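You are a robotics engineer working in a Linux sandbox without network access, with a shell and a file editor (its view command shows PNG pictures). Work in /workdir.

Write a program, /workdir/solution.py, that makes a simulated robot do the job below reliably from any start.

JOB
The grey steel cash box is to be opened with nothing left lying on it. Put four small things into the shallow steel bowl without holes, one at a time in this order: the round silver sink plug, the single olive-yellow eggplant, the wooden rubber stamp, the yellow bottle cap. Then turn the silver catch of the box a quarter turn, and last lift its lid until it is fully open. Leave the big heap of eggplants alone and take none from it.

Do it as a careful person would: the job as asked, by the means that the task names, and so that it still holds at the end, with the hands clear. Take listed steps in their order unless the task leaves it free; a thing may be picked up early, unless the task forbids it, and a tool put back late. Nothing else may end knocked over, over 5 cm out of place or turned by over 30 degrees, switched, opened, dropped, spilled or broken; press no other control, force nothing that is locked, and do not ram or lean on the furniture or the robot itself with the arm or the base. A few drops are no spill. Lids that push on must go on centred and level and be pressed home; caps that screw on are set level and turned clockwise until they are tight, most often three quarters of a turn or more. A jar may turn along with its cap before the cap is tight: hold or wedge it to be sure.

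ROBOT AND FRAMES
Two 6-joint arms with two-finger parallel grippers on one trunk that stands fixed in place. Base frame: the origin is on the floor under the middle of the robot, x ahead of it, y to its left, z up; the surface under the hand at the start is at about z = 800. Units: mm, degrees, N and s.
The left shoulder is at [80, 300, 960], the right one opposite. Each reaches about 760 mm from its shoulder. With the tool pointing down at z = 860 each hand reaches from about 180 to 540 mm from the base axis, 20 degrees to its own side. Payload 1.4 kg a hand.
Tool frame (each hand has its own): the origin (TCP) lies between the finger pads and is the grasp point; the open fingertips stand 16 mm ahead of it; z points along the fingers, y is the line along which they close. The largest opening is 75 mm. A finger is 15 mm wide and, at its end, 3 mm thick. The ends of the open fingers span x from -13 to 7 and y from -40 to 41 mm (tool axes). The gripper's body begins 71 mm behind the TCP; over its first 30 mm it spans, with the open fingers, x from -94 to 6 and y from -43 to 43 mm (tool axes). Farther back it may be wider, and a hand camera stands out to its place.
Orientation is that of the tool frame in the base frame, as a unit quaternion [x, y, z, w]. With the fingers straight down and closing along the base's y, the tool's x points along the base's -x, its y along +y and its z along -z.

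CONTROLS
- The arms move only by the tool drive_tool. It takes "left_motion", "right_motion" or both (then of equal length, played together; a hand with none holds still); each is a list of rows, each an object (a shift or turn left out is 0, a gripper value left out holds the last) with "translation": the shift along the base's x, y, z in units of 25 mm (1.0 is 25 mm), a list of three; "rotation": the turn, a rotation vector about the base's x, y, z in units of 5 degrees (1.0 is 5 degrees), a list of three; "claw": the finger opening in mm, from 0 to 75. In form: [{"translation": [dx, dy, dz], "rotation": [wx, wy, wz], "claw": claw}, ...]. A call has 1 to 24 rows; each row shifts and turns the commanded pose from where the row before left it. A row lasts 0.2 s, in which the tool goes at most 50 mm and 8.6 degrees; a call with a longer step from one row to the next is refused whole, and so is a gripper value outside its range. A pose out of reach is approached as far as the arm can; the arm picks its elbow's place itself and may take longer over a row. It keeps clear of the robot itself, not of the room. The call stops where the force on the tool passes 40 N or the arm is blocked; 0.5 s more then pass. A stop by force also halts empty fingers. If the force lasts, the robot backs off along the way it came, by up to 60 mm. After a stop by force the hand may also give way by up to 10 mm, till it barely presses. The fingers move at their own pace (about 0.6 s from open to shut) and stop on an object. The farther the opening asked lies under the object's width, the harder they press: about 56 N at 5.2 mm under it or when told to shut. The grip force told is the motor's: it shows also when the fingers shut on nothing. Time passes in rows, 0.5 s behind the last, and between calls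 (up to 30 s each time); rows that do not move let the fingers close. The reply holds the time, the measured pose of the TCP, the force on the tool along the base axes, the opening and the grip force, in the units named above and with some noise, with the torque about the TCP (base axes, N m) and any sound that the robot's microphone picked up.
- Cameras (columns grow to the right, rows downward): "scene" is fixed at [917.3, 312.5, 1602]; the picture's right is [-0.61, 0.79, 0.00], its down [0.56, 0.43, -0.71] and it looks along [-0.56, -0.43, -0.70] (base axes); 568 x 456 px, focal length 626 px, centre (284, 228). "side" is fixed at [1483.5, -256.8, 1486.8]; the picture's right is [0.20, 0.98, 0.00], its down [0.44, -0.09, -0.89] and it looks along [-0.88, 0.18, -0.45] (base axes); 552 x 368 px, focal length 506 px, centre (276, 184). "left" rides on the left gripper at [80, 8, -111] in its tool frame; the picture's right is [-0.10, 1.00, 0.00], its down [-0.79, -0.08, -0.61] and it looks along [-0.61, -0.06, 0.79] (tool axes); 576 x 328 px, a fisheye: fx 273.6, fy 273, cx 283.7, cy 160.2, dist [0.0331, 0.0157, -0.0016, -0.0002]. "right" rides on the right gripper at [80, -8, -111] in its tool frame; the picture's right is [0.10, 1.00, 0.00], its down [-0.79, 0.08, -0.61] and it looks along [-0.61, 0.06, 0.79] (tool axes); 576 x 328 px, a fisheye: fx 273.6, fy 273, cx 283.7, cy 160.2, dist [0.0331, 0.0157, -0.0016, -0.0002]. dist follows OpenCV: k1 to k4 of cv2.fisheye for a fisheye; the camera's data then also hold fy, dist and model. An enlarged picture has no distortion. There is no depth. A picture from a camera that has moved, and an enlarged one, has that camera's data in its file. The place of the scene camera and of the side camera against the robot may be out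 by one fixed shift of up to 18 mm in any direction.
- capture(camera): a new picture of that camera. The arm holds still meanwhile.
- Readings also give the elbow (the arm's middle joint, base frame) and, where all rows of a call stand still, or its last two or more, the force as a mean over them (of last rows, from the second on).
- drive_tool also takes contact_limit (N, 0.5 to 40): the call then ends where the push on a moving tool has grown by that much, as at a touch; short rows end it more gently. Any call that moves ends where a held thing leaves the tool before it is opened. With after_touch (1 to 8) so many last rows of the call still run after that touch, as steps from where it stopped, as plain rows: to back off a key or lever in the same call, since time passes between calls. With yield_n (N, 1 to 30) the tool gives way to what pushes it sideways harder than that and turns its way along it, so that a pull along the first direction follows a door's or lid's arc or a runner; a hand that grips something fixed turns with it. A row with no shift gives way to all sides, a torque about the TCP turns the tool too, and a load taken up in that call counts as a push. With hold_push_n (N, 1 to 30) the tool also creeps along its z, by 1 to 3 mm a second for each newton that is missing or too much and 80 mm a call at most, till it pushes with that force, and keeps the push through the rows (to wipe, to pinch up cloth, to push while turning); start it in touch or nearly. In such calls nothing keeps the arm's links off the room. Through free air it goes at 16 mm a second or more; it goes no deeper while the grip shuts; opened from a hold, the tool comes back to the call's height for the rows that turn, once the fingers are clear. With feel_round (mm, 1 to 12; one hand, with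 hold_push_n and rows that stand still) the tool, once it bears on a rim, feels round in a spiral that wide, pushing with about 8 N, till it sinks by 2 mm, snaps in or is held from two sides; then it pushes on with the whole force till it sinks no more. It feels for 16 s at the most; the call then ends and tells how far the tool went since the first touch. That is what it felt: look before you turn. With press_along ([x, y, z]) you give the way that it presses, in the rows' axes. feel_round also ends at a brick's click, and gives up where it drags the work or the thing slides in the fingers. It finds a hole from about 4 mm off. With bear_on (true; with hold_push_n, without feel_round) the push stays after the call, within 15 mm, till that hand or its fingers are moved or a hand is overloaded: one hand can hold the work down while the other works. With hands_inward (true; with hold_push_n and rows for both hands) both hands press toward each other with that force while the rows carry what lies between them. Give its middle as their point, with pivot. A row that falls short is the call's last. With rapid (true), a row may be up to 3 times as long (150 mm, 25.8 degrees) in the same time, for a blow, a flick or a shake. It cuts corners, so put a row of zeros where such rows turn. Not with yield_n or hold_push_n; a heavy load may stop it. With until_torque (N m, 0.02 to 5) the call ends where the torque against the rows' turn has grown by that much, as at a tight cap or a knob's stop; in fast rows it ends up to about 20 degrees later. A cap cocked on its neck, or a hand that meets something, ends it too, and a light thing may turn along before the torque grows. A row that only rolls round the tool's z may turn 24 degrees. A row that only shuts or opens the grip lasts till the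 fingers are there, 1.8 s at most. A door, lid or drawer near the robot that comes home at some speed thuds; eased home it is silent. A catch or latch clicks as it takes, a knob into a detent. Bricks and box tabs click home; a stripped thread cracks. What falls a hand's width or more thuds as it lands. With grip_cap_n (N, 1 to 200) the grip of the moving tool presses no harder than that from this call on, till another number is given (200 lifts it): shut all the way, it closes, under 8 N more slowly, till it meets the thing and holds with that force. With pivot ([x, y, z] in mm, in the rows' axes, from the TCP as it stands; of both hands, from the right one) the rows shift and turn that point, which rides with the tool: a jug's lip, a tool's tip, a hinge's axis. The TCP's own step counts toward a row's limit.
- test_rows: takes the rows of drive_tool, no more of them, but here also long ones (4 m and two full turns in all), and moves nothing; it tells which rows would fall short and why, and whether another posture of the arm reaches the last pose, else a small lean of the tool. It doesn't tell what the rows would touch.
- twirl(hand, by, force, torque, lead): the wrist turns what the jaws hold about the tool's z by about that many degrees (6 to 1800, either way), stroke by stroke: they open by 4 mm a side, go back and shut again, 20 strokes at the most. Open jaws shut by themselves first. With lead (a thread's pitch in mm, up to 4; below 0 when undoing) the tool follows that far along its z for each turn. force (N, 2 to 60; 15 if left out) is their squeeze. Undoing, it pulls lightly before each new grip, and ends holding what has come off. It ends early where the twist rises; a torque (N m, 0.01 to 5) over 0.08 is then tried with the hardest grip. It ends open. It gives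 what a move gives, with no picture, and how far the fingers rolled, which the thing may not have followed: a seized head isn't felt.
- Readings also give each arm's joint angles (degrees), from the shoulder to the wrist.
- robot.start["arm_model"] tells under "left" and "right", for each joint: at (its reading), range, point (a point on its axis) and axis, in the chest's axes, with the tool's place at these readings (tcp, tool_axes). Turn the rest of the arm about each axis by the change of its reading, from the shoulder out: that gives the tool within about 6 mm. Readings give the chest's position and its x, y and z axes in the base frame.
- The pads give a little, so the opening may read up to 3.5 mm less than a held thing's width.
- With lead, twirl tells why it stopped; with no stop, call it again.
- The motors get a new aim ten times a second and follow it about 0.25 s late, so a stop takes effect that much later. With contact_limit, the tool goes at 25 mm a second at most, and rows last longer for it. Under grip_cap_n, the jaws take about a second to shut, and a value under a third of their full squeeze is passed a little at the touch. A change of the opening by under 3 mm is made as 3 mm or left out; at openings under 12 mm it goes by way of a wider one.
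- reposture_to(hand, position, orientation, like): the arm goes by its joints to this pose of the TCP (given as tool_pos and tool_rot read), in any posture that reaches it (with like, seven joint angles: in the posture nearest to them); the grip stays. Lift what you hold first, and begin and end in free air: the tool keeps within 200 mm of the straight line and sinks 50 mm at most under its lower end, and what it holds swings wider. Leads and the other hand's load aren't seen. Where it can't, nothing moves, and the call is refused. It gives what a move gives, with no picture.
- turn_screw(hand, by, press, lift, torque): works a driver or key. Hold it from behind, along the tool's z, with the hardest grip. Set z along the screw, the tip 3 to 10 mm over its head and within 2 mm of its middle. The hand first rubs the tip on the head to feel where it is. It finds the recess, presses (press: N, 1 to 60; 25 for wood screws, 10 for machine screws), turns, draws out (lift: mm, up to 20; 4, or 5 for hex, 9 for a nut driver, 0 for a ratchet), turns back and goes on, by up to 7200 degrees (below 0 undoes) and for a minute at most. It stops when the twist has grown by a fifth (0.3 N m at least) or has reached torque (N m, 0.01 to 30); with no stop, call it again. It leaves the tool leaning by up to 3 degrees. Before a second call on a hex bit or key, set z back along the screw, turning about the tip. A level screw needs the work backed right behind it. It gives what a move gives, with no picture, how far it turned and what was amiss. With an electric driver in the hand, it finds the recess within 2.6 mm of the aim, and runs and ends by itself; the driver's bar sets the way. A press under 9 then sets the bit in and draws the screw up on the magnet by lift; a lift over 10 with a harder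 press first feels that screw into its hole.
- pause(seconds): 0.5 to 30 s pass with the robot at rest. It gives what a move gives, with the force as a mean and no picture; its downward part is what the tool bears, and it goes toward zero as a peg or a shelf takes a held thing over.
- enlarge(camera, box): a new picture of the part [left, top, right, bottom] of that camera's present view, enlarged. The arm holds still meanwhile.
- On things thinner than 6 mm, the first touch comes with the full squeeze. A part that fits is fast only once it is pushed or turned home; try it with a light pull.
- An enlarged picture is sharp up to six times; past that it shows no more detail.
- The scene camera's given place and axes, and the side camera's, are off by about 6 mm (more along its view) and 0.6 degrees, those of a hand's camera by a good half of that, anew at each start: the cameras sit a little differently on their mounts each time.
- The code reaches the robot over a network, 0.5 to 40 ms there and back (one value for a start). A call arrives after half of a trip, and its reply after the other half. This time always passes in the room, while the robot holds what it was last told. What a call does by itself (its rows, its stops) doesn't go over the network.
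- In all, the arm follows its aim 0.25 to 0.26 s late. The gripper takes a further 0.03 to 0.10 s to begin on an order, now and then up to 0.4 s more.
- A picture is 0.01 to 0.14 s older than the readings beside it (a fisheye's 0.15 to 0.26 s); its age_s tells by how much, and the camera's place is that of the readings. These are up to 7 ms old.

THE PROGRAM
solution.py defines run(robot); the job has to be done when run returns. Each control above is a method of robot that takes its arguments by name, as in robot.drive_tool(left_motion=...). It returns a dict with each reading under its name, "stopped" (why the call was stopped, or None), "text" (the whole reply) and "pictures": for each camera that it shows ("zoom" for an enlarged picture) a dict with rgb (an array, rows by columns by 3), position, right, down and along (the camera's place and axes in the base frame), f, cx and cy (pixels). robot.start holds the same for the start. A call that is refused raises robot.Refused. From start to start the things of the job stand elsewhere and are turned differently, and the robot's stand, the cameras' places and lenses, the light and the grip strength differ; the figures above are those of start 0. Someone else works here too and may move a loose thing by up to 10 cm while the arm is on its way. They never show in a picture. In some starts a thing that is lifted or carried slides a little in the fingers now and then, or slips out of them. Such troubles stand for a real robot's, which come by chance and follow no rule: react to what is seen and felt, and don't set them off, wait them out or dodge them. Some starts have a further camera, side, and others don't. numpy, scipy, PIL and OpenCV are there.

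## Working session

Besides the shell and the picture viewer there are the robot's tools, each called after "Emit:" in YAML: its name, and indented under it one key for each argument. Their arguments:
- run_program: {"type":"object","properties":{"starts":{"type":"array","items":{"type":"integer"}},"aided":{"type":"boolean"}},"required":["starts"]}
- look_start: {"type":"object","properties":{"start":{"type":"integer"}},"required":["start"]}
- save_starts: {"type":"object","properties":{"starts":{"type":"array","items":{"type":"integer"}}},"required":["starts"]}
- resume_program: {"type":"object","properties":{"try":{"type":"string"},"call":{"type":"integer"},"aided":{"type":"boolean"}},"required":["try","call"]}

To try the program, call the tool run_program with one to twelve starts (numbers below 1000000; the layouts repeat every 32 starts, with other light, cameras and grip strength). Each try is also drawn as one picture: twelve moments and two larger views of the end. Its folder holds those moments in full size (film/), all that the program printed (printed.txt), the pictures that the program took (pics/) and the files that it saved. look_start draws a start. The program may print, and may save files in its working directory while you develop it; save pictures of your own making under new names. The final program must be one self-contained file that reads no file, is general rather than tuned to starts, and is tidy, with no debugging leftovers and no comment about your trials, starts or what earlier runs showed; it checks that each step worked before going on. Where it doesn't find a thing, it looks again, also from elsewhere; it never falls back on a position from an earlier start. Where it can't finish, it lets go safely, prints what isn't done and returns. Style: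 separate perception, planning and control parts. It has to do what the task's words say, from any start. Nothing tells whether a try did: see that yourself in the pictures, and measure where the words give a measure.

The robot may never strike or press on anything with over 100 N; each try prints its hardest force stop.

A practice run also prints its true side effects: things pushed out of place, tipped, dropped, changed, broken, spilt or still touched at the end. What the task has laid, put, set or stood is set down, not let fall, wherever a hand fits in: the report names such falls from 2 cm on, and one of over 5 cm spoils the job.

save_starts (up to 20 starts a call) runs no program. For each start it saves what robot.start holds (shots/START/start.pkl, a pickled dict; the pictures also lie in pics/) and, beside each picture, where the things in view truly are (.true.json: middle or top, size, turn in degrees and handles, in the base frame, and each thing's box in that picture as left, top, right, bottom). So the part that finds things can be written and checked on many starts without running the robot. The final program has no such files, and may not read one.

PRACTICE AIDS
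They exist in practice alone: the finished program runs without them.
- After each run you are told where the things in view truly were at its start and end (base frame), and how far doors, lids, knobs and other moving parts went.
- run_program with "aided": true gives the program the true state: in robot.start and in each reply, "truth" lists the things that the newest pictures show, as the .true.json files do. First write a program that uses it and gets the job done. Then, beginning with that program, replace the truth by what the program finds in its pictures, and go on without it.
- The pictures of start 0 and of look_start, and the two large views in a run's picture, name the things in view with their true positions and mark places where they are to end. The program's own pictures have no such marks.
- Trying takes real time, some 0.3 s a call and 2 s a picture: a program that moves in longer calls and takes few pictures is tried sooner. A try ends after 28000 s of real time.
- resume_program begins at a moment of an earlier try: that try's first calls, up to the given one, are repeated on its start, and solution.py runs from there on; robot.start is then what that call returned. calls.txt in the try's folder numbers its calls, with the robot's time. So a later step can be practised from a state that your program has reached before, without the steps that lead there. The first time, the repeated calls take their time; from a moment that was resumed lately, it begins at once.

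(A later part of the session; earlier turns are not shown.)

```bash
cd /workdir; ls; ls dev dev/parts; wc -l dev/parts/*; cat dev/parts/10_geometry.py dev/parts/20_models.py
```

```text
dev
pics
runs
shots
solution.py
start0
v
dev:
aided.py
cam0.py
edge0.py
exp1.py
exp2.py
f1.py
f2.py
f3.py
fr.py
kin0.py
lib.py
meas.py
mkdata.py
mont.py
parts
t1.py
t2.py
t3.py
table.py
table2.py
tb.py

dev/parts:
10_geometry.py
20_models.py
30_vision.py
35_finding.py
40_planning.py
50_control.py
   92 dev/parts/10_geometry.py
  207 dev/parts/20_models.py
  251 dev/parts/30_vision.py
   76 dev/parts/35_finding.py
  196 dev/parts/40_planning.py
  103 dev/parts/50_control.py
  925 total
import itertools
from dataclasses import dataclass, field

import cv2
import numpy as np
from scipy.spatial import ConvexHull
from scipy.spatial.transform import Rotation

# ======================================================================================
# Geometry. Lengths are in mm and angles in degrees; a pose is a 4 x 4 matrix.
# ======================================================================================

UP = np.array([0.0, 0.0, 1.0])


def unit(v):
    v = np.asarray(v, float)
    return v / np.maximum(np.linalg.norm(v, axis=-1, keepdims=True), 1e-9)


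def heading(yaw):
    return np.array([np.cos(np.radians(yaw)), np.sin(np.radians(yaw)), 0.0])


def bearing(v):
    return np.degrees(np.arctan2(v[1], v[0]))


def wrap(angle, period=360.0):
    return (angle + period / 2) % period - period / 2


def turn(rotvec):
    return Rotation.from_rotvec(rotvec, degrees=True).as_matrix()


def turn_between(start, end):
    """The rotation vector, in the base axes, that takes one pose's axes to the other's."""
    return Rotation.from_matrix(end[:3, :3] @ start[:3, :3].T).as_rotvec(degrees=True)


def pose(position=(0, 0, 0), axes=np.eye(3)):
    result = np.eye(4)
    result[:3, :3], result[:3, 3] = axes, position
    return result


def standing(position, yaw=0.0):
    return pose(position, turn(yaw * UP))


def inverse(frame):
    return pose(-frame[:3, 3] @ frame[:3, :3], frame[:3, :3].T)


def carry(frame, points):
    return np.asarray(points, float) @ frame[:3, :3].T + frame[:3, 3]


def shifted(frame, shift):
    return pose(frame[:3, 3] + shift, frame[:3, :3])


def turned_about(frame, point, rotvec):
    axes = turn(rotvec)
    return pose(point - axes @ point, axes) @ frame


def blend(start, end, share):
    return pose(start[:3, 3] + share * (end[:3, 3] - start[:3, 3]),
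                turn(share * turn_between(start, end)) @ start[:3, :3])


def tool_axes(yaw, lean, roll=0.0):
    """Fingers down, then leaned toward the heading `yaw`, then rolled about themselves."""
    return Rotation.from_euler("ZYZ", [yaw, 180 - lean, roll], degrees=True).as_matrix()


def spaced(start, end, step):
    """Points about `step` apart on a line, its two ends left out."""
    start, end = np.asarray(start, float), np.asarray(end, float)
    count = max(1, int(round(np.linalg.norm(end - start) / step)))
    return start + (np.arange(count)[:, None] + 0.5) / count * (end - start)


def ring(radius, height, count):
    angles = np.arange(count) * 2 * np.pi / count
    return np.stack([radius * np.cos(angles), radius * np.sin(angles), np.full(count, float(height))], 1)


def cuboid(low, high):
    return np.array(list(itertools.product(*zip(low, high))), float)


# ======================================================================================
# Models of the things, each in a frame at the middle of its foot.
# ======================================================================================

TABLE_Z = 800.0

# The cash box: x points from the hinge to the front, where the tab and the catch are.
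BOX_HALF = np.array([75.0, 100.0])
BOX_HEIGHT = 67.0
LID_THICKNESS = 4.0
TAB_END, TAB_HALF = 93.0, 25.0
HINGE = np.array([-77.0, 0.0, 63.0])
LID_OPEN = 100.0
CATCH_PIVOT = np.array([84.0, 63.0, 69.0])
WING_LOW, WING_HIGH = np.array([-15.0, -1.8, 3.0]), np.array([7.0, 1.8, 16.0])
TONGUE_LOW, TONGUE_HIGH = np.array([-29.0, -5.0, 0.0]), np.array([7.0, 5.0, 3.0])
CATCH_OPEN = 90.0

# The bowl: the height of its inner side over the distance from its middle.
BOWL_PROFILE = np.array([[0, 3.7], [58, 3.7], [65, 5], [71, 8], [78, 14.5], [97, 43]], float)
BOWL_RADIUS, BOWL_HEIGHT = BOWL_PROFILE[-1]


def revolved(*profile):
    return np.vstack([ring(radius, height, 20) for radius, height in profile])


def ball(radius, height):
    angles = np.radians(np.arange(-75, 76, 25))
    return revolved(*zip(radius * np.cos(angles), height + radius * np.sin(angles)))


@dataclass
class Shape:
    """A small thing: convex parts for its outline, and where and how hard it is held."""
    parts: list
    hold_height: float
    hold_width: float
    hold_depth: float
    force: float

    def __post_init__(self):
        self.points = np.vstack(self.parts)
        self.hulls = [ConvexHull(part).equations for part in self.parts]
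        self.hulls = [np.unique(planes.round(2), axis=0) for planes in self.hulls]

    def distance(self, points):
        return np.min([(points @ planes[:, :3].T + planes[:, 3]).max(1) for planes in self.hulls], 0)


SHAPES = {
    "plug": Shape([revolved((34, 0), (34, 3), (27, 6.5), (7, 10)), revolved((5.5, 10), (5.5, 18)),
                   revolved((8, 17), (9.5, 19), (9.5, 24), (6, 27))], 22.0, 19.0, 7.0, 20.0),
    "eggplant": Shape([ball(16, 17), revolved((2, 33), (2, 56))], 17.0, 31.0, 4.0, 6.0),
    "stamp": Shape([cuboid((-31, -16, 0), (31, 16, 20)), revolved((9, 20), (7, 34)),
                    revolved((7, 34), (14, 55)), ball(15.5, 62.5)], 62.0, 31.0, 1.0, 18.0),
    "cap": Shape([revolved((16, 0), (16, 12), (15, 13))], 7.5, 32.0, 11.0, 7.0),
}
ORDER = list(SHAPES)


@dataclass
class Scene:
    """What is known of the room, in the base frame."""
    box: np.ndarray = None
    bowl: np.ndarray = None
    things: dict = field(default_factory=dict)
    catch_angle: float = 0.0
    lid_angle: float = 0.0

    def lid(self, angle=None):
        """The box's frame, swung with the lid about the hinge."""
        angle = self.lid_angle if angle is None else angle
        return self.box @ turned_about(np.eye(4), HINGE, [0, -angle, 0])

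    def catch(self, angle=None):
        return self.box @ standing(CATCH_PIVOT, self.catch_angle if angle is None else angle)

    def from_bowl(self, points):
        return np.linalg.norm(np.asarray(points)[..., :2] - self.bowl[:2], axis=-1)

    def bowl_floor(self, points):
        return TABLE_Z + np.interp(self.from_bowl(points), *BOWL_PROFILE.T)


# The hand, in the tool frame. A finger's y is counted outward from its pad.
FINGER_PARTS = [
    np.array([(7, 0, 15.5), (7, 3, 15.5), (-13, 0, 14), (-13, 3, 14),
              (7, 0, -12), (7, 7.3, -12), (-30, 0, -12), (-30, 3, -12)], float),
    np.array([(7, 0, -12), (7, 7.3, -12), (-30, 0, -12), (-30, 3, -12),
              (7, 0, -71), (7, 26, -55), (7, 26, -71), (-68, 0, -71), (-68, 12, -71)], float),
]
CAMERA_PLACE = np.array([80.0, -8.0, -111.0])
WIDEST = 75.0


def finger_parts(opening):
    return [(part + [0, opening / 2, 0]) * [1, side, 1] for side in (-1, 1) for part in FINGER_PARTS]


def hand_points(opening):
    """Points all over the fingers, the gripper's body and its camera."""
    points = []
    for part in finger_parts(opening):
        points += [part] + [spaced(a, b, 14) for a, b in itertools.combinations(part, 2)]
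    points.append(np.array(list(itertools.product(np.linspace(-94, 6, 6), np.linspace(-43, 43, 5), (-71, -101)))))
    points += [ring(32, z, 8) + [-44, 0, 0] for z in (-125, -150, -175)]
    points += [CAMERA_PLACE + cuboid((-14, -14, -18), (20, 14, 8)), spaced(CAMERA_PLACE, (-15, 0, -150), 20)]
    return np.unique((np.vstack(points) / 1.5).round() * 1.5, axis=0)


# ======================================================================================
# Kinematics: the arm as it reads, and the correction to where its hand truly is.
# ======================================================================================

class Chain:
    """Forward and inverse kinematics of one arm."""

    def __init__(self, model, chest):
        self.joints = [i for i, (low, high) in enumerate(model["range"]) if high > low]
        self.home = np.array(model["at"])[self.joints]
        self.range = np.array(model["range"])[self.joints]
        self.points = np.array(model["point"])[self.joints] + chest
        self.axes = unit(np.array(model["axis"])[self.joints])
        axes = Rotation.from_matrix(np.array(model["tool_axes"]).T).as_matrix()
        self.tool = pose(np.array(model["tcp"]) + chest, axes)

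    def links(self, q):
        """The tool's pose, and a point on each joint's axis and its direction."""
        frame, points, axes = np.eye(4), [], []
        for point, axis, swing in zip(self.points, self.axes, turn(self.axes * (q - self.home)[:, None])):
            points.append(carry(frame, point))
            axes.append(frame[:3, :3] @ axis)
            frame = frame @ pose(point - swing @ point, swing)
        return frame @ self.tool, np.array(points), np.array(axes)

    def forward(self, q):
        return self.links(q)[0]

    def jacobian(self, q):
        """The tool's pose, and its shift (mm) and turn (degrees) for one degree of each joint."""
        tool, points, axes = self.links(q)
        return tool, np.vstack([np.radians(np.cross(axes, tool[:3, 3] - points)).T, axes.T])

    def solve(self, goal, seed):
        """Joint angles for a pose, whatever the joints' ranges; None if it is out of reach."""
        q, weight = np.array(seed, float), np.array([1, 1, 1, 3, 3, 3.0])
        for _ in range(25):
            tool, jacobian = self.jacobian(q)
            error = np.r_[goal[:3, 3] - tool[:3, 3], turn_between(tool, goal)] * weight
            if np.abs(error).max() < 0.05:
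                return q
            jacobian = jacobian * weight[:, None]
            step = np.linalg.solve(jacobian.T @ jacobian + 0.01 * np.eye(6), jacobian.T @ error)
            q += step * min(1.0, 25 / np.abs(step).max())
        return None

    def margin(self, q):
        return min((q - self.range[:, 0]).min(), (self.range[:, 1] - q).min())


class Calibration:
    """Where the hand truly is for given joint readings.

    A Kalman filter learns an offset for each joint, a shift of the arm's foot and one of
    the tool from every sight of the box; what the last sight leaves over is kept as well.
    """

    PRIOR = np.array([1.5, 1.0, 1.0, 3.5, 3.5, 4.0, 18, 18, 5, 2, 2, 2])
    PLAY = np.array([0.8, 0.8, 0.8, 0.3, 0.3, 0.3])

    def __init__(self, chain):
        self.chain = chain
        self.state = np.zeros(12)
        self.covariance = np.diag(self.PRIOR ** 2)
        self.rest = np.zeros(6)

    def hand(self, q):
        tool = shifted(self.chain.forward(q + self.state[:6]) @ pose(self.state[9:]), self.state[6:9])
        return shifted(turned_about(tool, tool[:3, 3], self.rest[3:]), self.rest[:3])

    def solve(self, goal, seed):
        goal = shifted(turned_about(goal, goal[:3, 3], -self.rest[3:]), -self.rest[:3] - self.state[6:9])
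        q = self.chain.solve(goal @ pose(-self.state[9:]), seed + self.state[:6])
        return None if q is None else q - self.state[:6]

    def slopes(self, q):
        tool, jacobian = self.chain.jacobian(q + self.state[:6])
        return np.hstack([jacobian, np.eye(6)[:, :3], np.vstack([tool[:3, :3], np.zeros((3, 3))])])

    def doubt(self, q):
        """The covariance of the hand's pose (shift, then turn about the TCP)."""
        slopes = self.slopes(q)
        return slopes @ self.covariance @ slopes.T + np.diag(self.PLAY ** 2)

    def learn(self, q, seen, information):
        """Takes in a sight of the hand's pose, given with the inverse of its covariance."""
        self.rest = np.zeros(6)
        hand, slopes = self.hand(q), self.slopes(q)
        error = np.r_[seen[:3, 3] - hand[:3, 3], turn_between(hand, seen)]
        weight = np.linalg.solve(np.eye(6) + information @ self.doubt(q), information)
        gain = self.covariance @ slopes.T @ weight
        self.state += gain @ error
        self.covariance -= gain @ slopes @ self.covariance
        self.rest = self.PLAY ** 2 * (weight @ error)
```

```bash
cd /workdir; cat dev/parts/30_vision.py dev/parts/35_finding.py
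```

```text
# ======================================================================================
# Perception, part 1: pictures, and fitting outlines to their edges.
# ======================================================================================

class View:
    """A picture, its camera's pose (x right, y down, z along) and a mask of what may be used."""

    def __init__(self, picture):
        self.rgb = picture["rgb"]
        self.smooth = cv2.GaussianBlur(self.rgb.astype(np.float32), (0, 0), 0.7)
        axes = np.array([picture["right"], picture["down"], picture["along"]]).T
        self.camera = pose(picture["position"], Rotation.from_matrix(axes).as_matrix())
        self.focal = np.array([picture["f"], picture.get("fy", picture["f"])])
        self.centre = np.array([picture["cx"], picture["cy"]])
        self.dist = picture.get("dist")
        self.size = np.array(self.rgb.shape[1::-1])
        self.free = np.ones(self.rgb.shape[:2], bool)

    @property
    def eye(self):
        return self.camera[:3, 3]

    def pixels(self, local):
        if self.dist is None:
            return self.centre + self.focal * local[..., :2] / np.maximum(local[..., 2:], 1.0)
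        radius = np.linalg.norm(local[..., :2], axis=-1, keepdims=True) + 1e-9
        angle = np.arctan2(radius, local[..., 2:])
        return self.centre + self.focal * local[..., :2] / radius * angle * self.bulge(np.minimum(angle, 1.6))

    def bulge(self, angle):
        return np.polyval(np.r_[self.dist[::-1], 1], angle ** 2)

    def project(self, points, camera=None):
        return self.pixels(carry(inverse(self.camera if camera is None else camera), points))

    def rays(self, pixels):
        plane = (np.asarray(pixels, float) - self.centre) / self.focal
        depth = np.ones_like(plane[..., :1])
        if self.dist is not None:
            radius = angle = np.linalg.norm(plane, axis=-1, keepdims=True) + 1e-9
            for _ in range(8):
                angle = radius / self.bulge(angle)
            plane, depth = plane / radius * np.sin(angle), np.cos(angle)
        return unit(np.concatenate([plane, depth], -1) @ self.camera[:3, :3].T)

    def at_height(self, pixels, z):
        rays = self.rays(pixels)
        return self.eye + rays * (z - self.eye[2]) / np.minimum(rays[..., 2:], -1e-3)

    def scale(self, point):
        """Pixels for each mm at a point."""
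        return self.focal[0] / np.linalg.norm(point - self.eye)

    def shows(self, pixels):
        inside = ((pixels > 3) & (pixels < self.size - 4)).all(-1)
        index = np.clip(pixels, 0, self.size - 1).astype(int)
        return inside & self.free[index[..., 1], index[..., 0]]

    def silhouette(self, parts, grow=0):
        mask = np.zeros(self.free.shape, np.uint8)
        for part in parts:
            if self.dist is not None and len(part) < 12:
                part = ((part[:, None] + part[None]) / 2).reshape(-1, 3)
            hull = cv2.convexHull((np.clip(self.project(part), -4000, 4000) * 16).astype(np.int32))
            cv2.fillConvexPoly(mask, hull, 1, shift=4)
        if grow:
            mask = cv2.dilate(mask, cv2.getStructuringElement(cv2.MORPH_ELLIPSE, (2 * grow + 1,) * 2))
        return mask > 0


def sample(image, pixels):
    """The image at an array (rows by columns by 2) of pixel positions."""
    pixels = pixels.astype(np.float32)
    return cv2.remap(image, pixels[..., 0], pixels[..., 1], cv2.INTER_LINEAR, borderMode=cv2.BORDER_REPLICATE)


@dataclass
class Outline:
    """Points on edges, with each edge's direction and the way to its brighter side (or zeros)."""
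    points: np.ndarray
    along: np.ndarray
    bright: np.ndarray

    @staticmethod
    def of_lines(lines, step):
        rows = [(point, unit(np.subtract(b, a)), bright) for a, b, bright in lines for point in spaced(a, b, step)]
        return Outline(*(np.array(column, float) for column in zip(*rows)))

    def moved(self, frame):
        return Outline(carry(frame, self.points), self.along @ frame[:3, :3].T, self.bright @ frame[:3, :3].T)

    def seen(self, view, camera=None):
        """Pixel positions, edge normals in the picture and the sign of the step along these."""
        pixels = view.project(self.points, camera)
        along = unit(view.project(self.points + self.along, camera) - pixels)
        normals = np.stack([along[:, 1], -along[:, 0]], 1)
        signs = np.sign(((view.project(self.points + self.bright, camera) - pixels) * normals).sum(1))
        return pixels, normals, signs


def find_edges(view, pixels, normals, signs, reach):
    """The best edge within `reach` of each pixel along its normal, and a trust from 0 to 1."""
    steps = np.arange(-reach - 1, reach + 1.01, 0.5)
    lines = pixels[:, None] + steps[None, :, None] * normals[:, None]
    sideways = (normals[:, ::-1] * [-1.5, 1.5])[:, None]
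    profile = sum(sample(view.smooth, lines + k * sideways) for k in (-1, 0, 1)) / 3
    change, steps = profile[:, 2:] - profile[:, :-2], steps[1:-1]
    slope = np.where(change.mean(-1) * signs[:, None] < 0, 0, np.sqrt((change ** 2).mean(-1)))
    peaks = (slope[:, 1:-1] >= slope[:, :-2]) & (slope[:, 1:-1] > slope[:, 2:])
    merit = np.where(peaks, np.sqrt(slope[:, 1:-1]) * np.exp(-0.5 * (steps[1:-1] / reach) ** 2), 0)
    best, rows = merit.argmax(1) + 1, np.arange(len(pixels))
    before, top, after = (slope[rows, best + k] for k in (-1, 0, 1))
    offset = steps[best] + 0.5 * np.clip(0.5 * (before - after) / np.minimum(before - 2 * top + after, -1e-6), -0.5, 0.5)
    return pixels + offset[:, None] * normals, np.where(merit.max(1) > 0, np.clip((top - 1) / 4, 0, 1), 0)


@dataclass
class Fit:
    """Fitted parameters, how many outline points met an edge, of how many, and what they tell."""
    values: np.ndarray
    hits: float = 0.0
    count: int = 0
    information: np.ndarray = None

    @property
    def share(self):
        return self.hits / max(self.count, 1)


def fit_outline(view, outline_from, camera_at, start, doubt, reaches=(10, 5, 3, 2), slack=0.7):
    """Fits parameters, with a prior about zero, till an outline lies on the picture's edges.

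    `camera_at(values)` is the camera's pose in the outline's frame, `outline_from(eye)` the
    outline as seen from there.
    """
    values, prior = np.array(start, float), np.linalg.inv(doubt)
    for reach in reaches:
        camera = camera_at(values)
        outline = outline_from(camera[:3, 3])
        pixels, normals, signs = outline.seen(view, camera)
        used = view.shows(pixels)
        if used.sum() < 8:
            return Fit(values)
        points, normals = outline.points[used], normals[used]
        edges, trust = find_edges(view, pixels[used], normals, signs[used], reach)

        def gaps(trial):
            return ((view.project(points, camera_at(trial)) - edges) * normals).sum(1)

        gap = gaps(values)
        slopes = np.stack([(gaps(values + step) - gap) / 0.01 for step in 0.01 * np.eye(len(values))], 1)
        for narrowing in range(1, 5):
            weight = trust / (1 + (gap / max(slack, reach / 2 / narrowing)) ** 2) ** 2
            information = slopes.T @ (slopes * weight[:, None])
            step = -np.linalg.solve(information + prior, slopes.T @ (weight * gap) + prior @ values)
            values, gap = values + step, gap + slopes @ step
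    return Fit(values, (trust * np.exp(-0.5 * (gap / slack) ** 2)).sum(), len(gap), information)


def edge_field(view, blur):
    """The direction toward the brighter side, at full length on any clear edge."""
    light = cv2.GaussianBlur(np.log(view.smooth.mean(2) + 20), (0, 0), blur)
    slope = np.dstack([cv2.Sobel(light, -1, 1, 0), cv2.Sobel(light, -1, 0, 1)]) * blur / 8
    slope = slope / (np.linalg.norm(slope, axis=2, keepdims=True) + 0.03) * view.free[..., None]
    slope[[0, -1]] = slope[:, [0, -1]] = 0
    return slope.astype(np.float32)


def edge_support(field_, pixels, normals, signs):
    """For each row of pixel positions, how well the picture's edges bear it out."""
    slope = sample(field_, pixels)
    across = (slope * normals).sum(-1)
    along = np.abs(slope[..., 0] * normals[..., 1] - slope[..., 1] * normals[..., 0])
    return np.maximum(np.where(signs == 0, np.abs(across), across * signs) - 0.7 * along, 0).sum(-1)


def best_apart(scores, places, apart, count):
    """Indices of the highest scores whose places differ by more than `apart`."""
    scores, chosen = np.array(scores, float), []
    while len(chosen) < count and np.isfinite(scores.max()):
        chosen.append(scores.argmax())
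        scores[(np.abs(places - places[chosen[-1]]) <= apart).all(1)] = -np.inf
    return chosen


def finger_outline():
    lines = []
    for side in (-1, 1):
        mirror = np.array([1, side, 1])
        for a, b, bright in (((7, 40.6, 12), (7, 44.3, -9), (0, 1, 0)), ((7, 46.5, -16), (7, 58.1, -44), (0, 1, 0)),
                             ((-16, 38.4, 7.8), (-39.3, 38.4, -28.1), (0, -1, 0))):
            lines.append((a * mirror, b * mirror, bright * mirror))
        lines += [((7, 38.5, 14.7) * mirror, (7, 39.1, 14.7) * mirror, UP)] * 3
    return Outline.of_lines(lines, 4)


def box_outline(eye, step=6.0):
    """The edges of the shut box that show from `eye`, in the box's frame."""
    corners = np.array([(1, -1, 0), (1, 1, 0), (-1, 1, 0), (-1, -1, 0)]) * np.r_[BOX_HALF, 0]
    top, front, lines = BOX_HEIGHT * UP, BOX_HALF[0], []
    outward = [heading(90 * side) for side in range(4)]
    facing = [unit(eye - (corners[i] + corners[(i + 1) % 4] + top) / 2) @ outward[i] for i in range(4)]
    for i in range(4):
        a, b = corners[i], corners[(i + 1) % 4]
        pieces = [(a, b)] if i else [(a, (front, -TAB_HALF - 2, 0)), ((front, TAB_HALF + 2, 0), b)]
        if not 0 < facing[i] < 0.1:
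            lines += [(p + top, q + top, -np.sign(facing[i]) * outward[i]) for p, q in pieces]
        if facing[i] > 0:
            lines.append((a, b, -UP))
        if (facing[i] > 0) != (facing[i - 1] > 0):
            lines.append((a, a + top, outward[i - 1] if facing[i] > 0 else outward[i]))
    tab = [(front, -TAB_HALF, 0), (TAB_END, -TAB_HALF, 0), (TAB_END, TAB_HALF, 0), (front, TAB_HALF, 0)] + top
    lines += [(a, b, np.zeros(3)) for a, b in zip(tab, tab[1:])]
    return Outline.of_lines(lines, step)


def nudged(frame, values):
    """A pose shifted by the first three values and turned about itself by the last three."""
    return pose(frame[:3, 3] + values[:3], turn(values[3:]) @ frame[:3, :3])


def find_mount(view, given):
    """The hand camera's pose in the tool frame, from the wide open fingers in its picture."""
    outline, doubt = finger_outline(), np.diag(np.array([3, 3, 3, 0.3, 0.3, 0.3]) ** 2)
    fits = [fit_outline(view, lambda eye: outline, lambda values: nudged(given, values),
                        np.r_[given[:3, :3] @ [x, y, 0], 0, 0, 0], doubt)
            for x in (0, -5, 5) for y in (0, -5, 5)]
    best = max(fits, key=lambda fit: fit.hits)
    return nudged(given, best.values), best.share


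def sight_box(view, hand, mount, box, doubt):
    """Fits the true pose of the hand to its camera's picture of the shut box."""
    def camera_at(values):
        return inverse(box) @ nudged(hand, values) @ mount

    camera, starts = hand @ mount, [np.zeros(6)]
    outline = box_outline(carry(inverse(box), camera[:3, 3])).moved(box)
    _, normals, signs = outline.seen(view, camera)
    span = np.clip(2.5 * np.sqrt(np.diag(doubt)[3:].max()) + 0.6 * np.sqrt(np.diag(doubt)[:3].max()), 2, 14)
    pans = np.arange(-span, span + 0.1, 0.7)
    swings = np.array(list(itertools.product(pans, pans, np.linspace(-0.6, 0.6, 7) * span)))
    pixels = view.pixels(np.einsum("pi,kij->kpj", carry(inverse(camera), outline.points), turn(swings)))
    support = edge_support(edge_field(view, 2.0), pixels, normals, signs)
    for i in best_apart(support, swings, 2.4, 5):
        rotvec = camera[:3, :3] @ swings[i]
        starts.append(np.r_[turned_about(hand, camera[:3, 3], rotvec)[:3, 3] - hand[:3, 3], rotvec])
    fits = [fit_outline(view, box_outline, camera_at, start, 4 * doubt) for start in starts]
    return max(fits, key=lambda fit: fit.hits - 0.3 * fit.values @ np.linalg.solve(doubt, fit.values))


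# ======================================================================================
# Perception, part 2: finding the box, the bowl and the small things.
# ======================================================================================

WORK_LOW, WORK_HIGH = np.array([200.0, -480.0]), np.array([760.0, 380.0])


def edge_tensor(image, blur):
    """For each pixel (cos 2a, sin 2a) of its edge's normal, at full length on any clear edge."""
    light = cv2.GaussianBlur(np.log(image + 20), (0, 0), blur)
    across, down = (cv2.Sobel(light, -1, *order) * blur / 8 for order in ((1, 0), (0, 1)))
    tensor = np.dstack([(across ** 2 - down ** 2).mean(2), 2 * (across * down).mean(2)])
    crest = cv2.dilate(np.linalg.norm(tensor, axis=2), np.ones((3, 3)))
    return tensor / (crest[..., None] + 0.012 ** 2)


def sweep(view, outline, low, high, step, yaws, count):
    """The best places (x, y, yaw) between two corners for a level outline, by the picture's edges."""
    half = int(np.linalg.norm(outline.points[:, :2], axis=1).max() / step) + 2
    xs, ys = (np.arange(a - half * step, b + half * step, step) for a, b in zip(low, high))
    grid = np.dstack([*np.meshgrid(xs, ys), np.full((len(ys), len(xs)), outline.points[0, 2])])
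    pixels = view.project(grid)
    tensor = edge_tensor(sample(view.smooth, pixels), 0.9) * view.shows(pixels)[..., None]
    scores, inner = [], np.s_[half:-half, half:-half]
    for yaw in yaws:
        turned = outline.moved(standing((0, 0, 0), yaw))
        columns, rows = np.round(turned.points[:, :2] / step).astype(int).T + half
        doubled = 2 * np.arctan2(turned.along[:, 0], -turned.along[:, 1])
        kernel = np.zeros((2, 2 * half + 1, 2 * half + 1), np.float32)
        kernel[:, rows, columns] = np.cos(doubled), np.sin(doubled)
        scores.append(sum(cv2.filter2D(tensor[..., k], -1, kernel[k]) for k in (0, 1))[inner])
    scores = np.array(scores)
    places = np.c_[grid[inner][..., :2].reshape(-1, 2), np.asarray(yaws)[scores.argmax(0).ravel()]]
    return places[best_apart(scores.max(0).ravel(), places[:, :2], 0.15 * half * step, count)]


def circle(radius, height, step):
    points = ring(radius, height, int(2 * np.pi * radius / step))
    return Outline(points, np.cross(UP, unit(points * [1, 1, 0])), np.zeros_like(points))


def reaches_for(view, point, first):
    """Search widths in pixels, from `first` mm down to the width of an edge."""
    return np.round(np.geomspace(max(first * view.scale(point), 2.5), 2, 4))


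def fit_standing(view, outline_from, frame, doubt, first):
    """Fits a thing that stands level: its shift and its turn about the vertical. Gives (pose, fit)."""
    def frame_at(values):
        return nudged(frame, np.r_[values[:3], 0, 0, values[3]])

    fit = fit_outline(view, outline_from, lambda values: inverse(frame_at(values)) @ view.camera,
                      np.zeros(4), np.diag(np.square(doubt)), reaches_for(view, frame[:3, 3], first), slack=0.9)
    return frame_at(fit.values), fit


def best_fit(found):
    return max(found, key=lambda entry: entry[1].hits)


def find_box(view, low, high):
    """The shut box between two corners of the table, with the picture's best guess at its front."""
    corners = np.array([(1, -1, 1), (1, 1, 1), (-1, 1, 1), (-1, -1, 1)]) * np.r_[BOX_HALF, TABLE_Z + BOX_HEIGHT]
    lid = Outline.of_lines([(a, b, np.zeros(3)) for a, b in zip(corners, np.roll(corners, 1, 0))], 3)
    frames = [standing((x, y, TABLE_Z), yaw + back) for x, y, yaw in sweep(view, lid, low, high, 3.0, np.arange(0, 180, 2.5), 24)
              for back in (0, 180)]
    return best_fit(fit_standing(view, box_outline, frame, (10, 10, 10, 5), 9) for frame in frames)


def find_bowl(view, low, high, height_doubt=8.0):
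    rim = circle(BOWL_RADIUS, BOWL_HEIGHT, 5)
    places = sweep(view, circle(BOWL_RADIUS, TABLE_Z + BOWL_HEIGHT, 3), low, high, 3.0, [0], 6)
    return best_fit(fit_standing(view, lambda eye: rim, pose((x, y, TABLE_Z)), (10, 10, height_doubt, 0.01), 6)
                    for x, y, _ in places)
```

```bash
cd /workdir; cat dev/parts/40_planning.py dev/parts/50_control.py
```

```text
# ======================================================================================
# Planning: poses and ways that the arm reaches with room to spare.
# ======================================================================================

def cuboid_distance(points, low, high):
    beyond = np.maximum(low - points, points - high)
    return np.linalg.norm(np.maximum(beyond, 0), axis=1) + np.minimum(beyond.max(1), 0)


def bowl_distance(scene, points):
    section = np.stack([scene.from_bowl(points), points[:, 2] - TABLE_Z], 1)
    starts, runs = BOWL_PROFILE[:-1], np.diff(BOWL_PROFILE, axis=0)
    offsets = section[:, None] - starts
    shares = np.clip((offsets * runs).sum(-1) / (runs ** 2).sum(-1), 0, 1)
    distance = np.linalg.norm(offsets - shares[..., None] * runs, axis=-1).min(1)
    under = (section[:, 0] < BOWL_RADIUS) & (points[:, 2] < scene.bowl_floor(points))
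    return np.where(under, -distance, distance)


def distances(scene, points, skip=()):
    """How far each point is from everything in the scene but the parts named in `skip`."""
    found = [np.full(len(points), 1000.0)]
    if "table" not in skip:
        found.append(points[:, 2] - TABLE_Z)
    if "box" not in skip:
        found.append(cuboid_distance(carry(inverse(scene.box), points), np.r_[-BOX_HALF, 0], np.r_[BOX_HALF, HINGE[2]]))
    if "lid" not in skip:
        local = carry(inverse(scene.lid()), points)
        found.append(cuboid_distance(local, np.r_[-BOX_HALF, HINGE[2]], np.r_[BOX_HALF, BOX_HEIGHT]))
        found.append(cuboid_distance(local, np.array([0, -TAB_HALF, HINGE[2]]), np.array([TAB_END, TAB_HALF, BOX_HEIGHT])))
    if "catch" not in skip:
        local = carry(inverse(scene.catch()), points)
        found.append(cuboid_distance(local, WING_LOW - 18 * UP, WING_HIGH))
        found.append(cuboid_distance(local, TONGUE_LOW, TONGUE_HIGH))
    if "bowl" not in skip:
        found.append(bowl_distance(scene, points))
    found = np.min(found, 0)
    for name, frame in scene.things.items():
        near = np.linalg.norm(points - frame[:3, 3], axis=1) < 120
        if name not in skip and near.any():
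            found[near] = np.minimum(found[near], SHAPES[name].distance(carry(inverse(frame), points[near])))
    return found


SUPPORTS = ("table", "box", "lid", "bowl")


@dataclass
class Load:
    """A thing in the hand, and its pose in the tool frame."""
    name: str
    frame: np.ndarray

    @property
    def points(self):
        return carry(self.frame, SHAPES[self.name].points)


@dataclass
class Grasp:
    hand: np.ndarray
    hover: np.ndarray
    opening: float
    q: np.ndarray
    cost: float


class Planner:
    LEANS = np.arange(10, 66, 5)
    WRIST_RADIUS = 45.0

    def __init__(self, arm, scene):
        self.chain, self.calibration, self.scene = arm.chain, arm.calibration, scene
        self.hands = {}

    def azimuth(self, point):
        return bearing(point - self.chain.points[0])

    def joints(self, hand, margin=4.0, seed=None):
        """Joint angles for a pose of the hand, none nearer to its end than `margin`; else None."""
        if seed is None:
            seed = self.chain.home + [self.azimuth(hand[:3, 3]) * self.chain.axes[0, 2], 10, -15, -10, 0, 0]
            roll = turn_between(self.chain.forward(seed), hand) @ hand[:3, 2]
            seed[5] += roll * np.sign(self.chain.axes[5] @ self.chain.tool[:3, 2])
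        q = self.calibration.solve(hand, seed)
        if q is None:
            return None
        q[5] = wrap(q[5])
        return q if self.chain.margin(q) >= margin else None

    def hand_points(self, opening):
        opening = round(opening / 2) * 2
        if opening not in self.hands:
            self.hands[opening] = hand_points(opening)
        return self.hands[opening]

    def room(self, hand, opening, skip=()):
        return distances(self.scene, carry(hand, self.hand_points(opening)), skip).min()

    def arm_room(self, q, opening, load=None, skip=()):
        """The least distance of the hand, its load, the wrist and the forearm from the scene."""
        hand, joints = self.calibration.hand(q), self.chain.links(q)[1]
        points = carry(hand, self.hand_points(opening))
        if load:
            points = np.vstack([points, carry(hand, load.points[::3])])
        links = np.vstack([joints[3:5], spaced(joints[2], joints[3], 50)])
        return min(distances(self.scene, points, skip).min(), distances(self.scene, links).min() - self.WRIST_RADIUS)

    def raised(self, q, height):
        """Joint angles with the hand that much higher, leaned outward as far as that needs."""
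        hand = shifted(self.calibration.hand(q), height * UP)
        outward = np.cross(heading(self.azimuth(hand[:3, 3])), UP)
        for lean in range(0, 41, 5):
            higher = self.joints(turned_about(hand, hand[:3, 3], lean * outward), seed=q)
            if higher is not None:
                return higher
        return None

    def route(self, start, goal, opening, load=None):
        """The lowest way between two postures that keeps clear; it rises at either end if need be."""
        def room(path):
            steps = [q for a, b in zip(path, path[1:]) for q in np.linspace(a, b, int(np.abs(b - a).max() / 2.5) + 2)]
            rooms = np.array([self.arm_room(q, opening, load) for q in steps])
            places = np.array([self.chain.forward(q)[:3, 3] for q in steps])
            wanted = np.minimum(rooms[0] - 3 + 0.3 * np.linalg.norm(places - places[0], axis=1),
                                rooms[-1] - 3 + 0.3 * np.linalg.norm(places - places[-1], axis=1))
            return (rooms - np.minimum(wanted, 16)).min()

        heights = [self.calibration.hand(q)[2, 3] for q in (start, goal)]
        best = (-np.inf, None)
        for level in [min(heights)] + list(max(heights) + np.array([0, 20, 45, 80, 130, 200])):
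            vias = [self.raised(q, level - z) for q, z in zip((start, goal), heights) if level > z + 3]
            if all(via is not None for via in vias):
                path = [start] + vias + [goal]
                best = max(best, (room(path), path), key=lambda entry: entry[0])
                if best[0] >= 0:
                    break
        if best[0] < -10:
            raise Trouble("there is no clear way for the arm")
        return best[1][1:]

    def grasps(self, name):
        """Ways to take a thing where it is, the best first."""
        shape, frame = SHAPES[name], self.scene.things[name]
        spot = carry(frame, shape.hold_height * UP)
        opening, found = min(shape.hold_width + 26, WIDEST), []
        for swerve, lean in itertools.product((0, -15, 15, -30, 30, -50, 50, -75, 75), self.LEANS):
            axes = tool_axes(self.azimuth(spot) + swerve, lean)
            hand = pose(spot - axes @ [-1.5, 0, shape.hold_depth], axes)
            hand = shifted(hand, max(0, 2.0 - self.room(hand, opening, skip=(*self.scene.things, "catch"))) * UP)
            hover = shifted(hand, 48 * unit(UP * 0.7 - axes[:, 2]))
            q = self.joints(hand, 8)
            if q is None or self.joints(hover, seed=q) is None or self.joints(shifted(hand, 30 * UP), seed=q) is None:
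                continue
            room = min(self.room(blend(hand, hover, share), opening, skip=(name, *SUPPORTS)) for share in (0, 0.5, 1))
            cost = lean + 0.3 * abs(swerve) + 4 * max(0, 12 - room) + 0.5 * max(0, 20 - self.chain.margin(q))
            if room > 1:
                found.append(Grasp(hand, hover, opening, q, cost))
        return sorted(found, key=lambda grasp: grasp.cost)

    SPOTS = {"plug": (-8, 28), "eggplant": (42, 8), "stamp": (12, -32), "cap": (-38, -18)}

    def placing(self, load, hand):
        """The pose of the hand that sets its load in the bowl as it hangs at `hand`; or None."""
        shape, azimuth = SHAPES[load.name], self.azimuth(self.scene.bowl)
        wish = self.scene.bowl + turn(azimuth * UP) @ np.r_[self.SPOTS[load.name], 0]
        opening, options = shape.hold_width + 18, []
        steps = np.arange(-54, 55, 6)
        spots = self.scene.bowl + np.array([(x, y, 0) for x in steps for y in steps if np.hypot(x, y) < 56])
        for swerve in (0, -20, 20, -40, 40, -65, 65):
            axes = turn((azimuth + swerve - bearing(np.cross(hand[:3, 1], UP))) * UP) @ hand[:3, :3]
            middle = axes @ carry(load.frame, shape.hold_height * UP)
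            for spot in spots:
                goal = pose(spot - middle, axes)
                points = carry(goal, load.points[::2])
                rise = (self.scene.bowl_floor(points) - points[:, 2]).max()
                points = points + rise * UP
                crowding = max(0, 9 - distances(self.scene, points, skip=(load.name, *SUPPORTS)).min())
                perched = points[:, 2].min() - TABLE_Z - BOWL_PROFILE[0, 1]
                cost = 0.3 * np.linalg.norm(spot - wish) + 0.1 * abs(swerve) + 3 * crowding + 2.5 * perched
                options.append((cost, shifted(goal, rise * UP)))
        best = (np.inf, None)
        for cost, goal in sorted(options, key=lambda option: option[0])[:150]:
            if cost >= best[0]:
                break
            q = self.joints(goal, 6)
            if q is None or self.joints(shifted(goal, 45 * UP), seed=q) is None:
                continue
            fingers = self.room(goal, opening, skip=(load.name, "table", "bowl"))
            body = distances(self.scene, carry(goal, [p for p in self.hand_points(opening) if p[2] < -25]), (load.name,)).min()
            if min(fingers, body) > 0:
                cost += 3 * max(0, 10 - min(fingers, body))
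                best = min(best, (cost, goal), key=lambda option: option[0])
        return best[1]


# ======================================================================================
# Control: one arm, driven through joint angles to poses of its true hand.
# ======================================================================================

class Trouble(Exception):
    """A step did not go as planned."""


class Arm:
    ROWS_A_CALL = 24
    FRICTION = np.array([0.22, 0.55, 0.5, 0.42, 0.28, 0.3])

    def __init__(self, robot, side):
        self.robot, self.side = robot, side
        self.chain = Chain(robot.start["arm_model"][side], np.array(robot.start["chest position"]))
        self.calibration = Calibration(self.chain)
        self.read(robot.start)
        self.aim = self.q.copy()
        self.drag = np.zeros(6)
        self.sag = np.zeros(6)
        self.claw = WIDEST

    def read(self, reply):
        self.reply = reply
        self.q = np.array(reply[self.side + "_joint angles"])[self.chain.joints]
        self.width = reply[self.side + "_width"]

    @property
    def hand(self):
        return self.calibration.hand(self.q)

    def drive(self, rows, **options):
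        self.read(self.robot.drive_tool(**{self.side + "_motion": rows}, **options))

    def rows_between(self, path, speed):
        """Rows that take the commanded pose along a path of joint angles, easing in and out."""
        poses = [self.chain.forward(q) for q in path]
        lengths = [max(np.linalg.norm(b[:3, 3] - a[:3, 3]), 5 * np.linalg.norm(turn_between(a, b)), 1e-3)
                   for a, b in zip(poses, poses[1:])]
        along = np.r_[0, np.cumsum(lengths)]
        count = int(along[-1] / speed) + (3 if along[-1] > speed else 1)
        pace = np.minimum(np.minimum(np.arange(1, count + 1), np.arange(count, 0, -1)), 3)
        marks = np.r_[0, np.cumsum(pace)] / pace.sum() * along[-1]
        stops = np.array([np.interp(marks, along, joint) for joint in np.array(path).T]).T
        poses = [self.chain.forward(q) for q in stops]
        return stops[1:], [{"translation": ((b[:3, 3] - a[:3, 3]) / 25).tolist(),
                            "rotation": (turn_between(a, b) / 5).tolist()} for a, b in zip(poses, poses[1:])]

    def follow(self, path, speed=25.0, touching=False, **options):
        """Moves through joint angles, leading each joint by its friction. False if it was stopped."""
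        aims, drag, last = [self.aim], self.drag, self.q
        for goal in path:
            for q in np.linspace(last, goal, int(np.abs(goal - last).max() / 3) + 2)[1:]:
                drag = np.clip(drag + (q - last) / 0.08, -1, 1)
                aims.append(np.clip(q + self.sag + self.FRICTION * drag, *(self.chain.range + [0.2, -0.2]).T))
                last = q
        stops, rows = self.rows_between(aims, speed)
        for first in range(0, len(rows), self.ROWS_A_CALL):
            part = rows[first:first + self.ROWS_A_CALL]
            self.drive(part, **options)
            self.aim = stops[first + len(part) - 1]
            if self.reply["stopped"] or "out of reach" in self.reply["text"]:
                self.aim, self.drag = self.q + self.sag, np.zeros(6)
                return False
        self.drag = drag
        if not touching:
            self.sag = self.aim - self.q - self.FRICTION * drag
        return True

    def line(self, goal):
        """Joint angles on the straight way to a pose."""
        start, path = self.hand, [self.q]
        count = int(max(np.linalg.norm(goal[:3, 3] - start[:3, 3]) / 12, np.linalg.norm(turn_between(start, goal)) / 5)) + 1
        for share in np.arange(1, count + 1) / count:
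            path.append(self.calibration.solve(blend(start, goal, share), path[-1]))
            if path[-1] is None or self.chain.margin(path[-1]) < -1:
                raise Trouble("a pose is out of reach")
        return path[1:]

    def slide(self, goal, speed=12.0, **options):
        return self.follow(self.line(goal), speed, **options)

    def miss(self, goal):
        return np.linalg.norm(goal[:3, 3] - self.hand[:3, 3])

    def settle(self, goal, tolerance=1.0, tries=4):
        """Goes straight to a pose in free air and works off what the soft joints leave."""
        for _ in range(tries):
            if not self.slide(goal):
                return False
            if self.miss(goal) < tolerance:
                break
        return True

    def open(self, width):
        self.claw = min(width, WIDEST)
        self.drive([{"claw": self.claw}])

    def grip(self, force):
        self.claw = 0.0
        self.drive([{"claw": 0.0}] + [{}] * 2, grip_cap_n=force)
```

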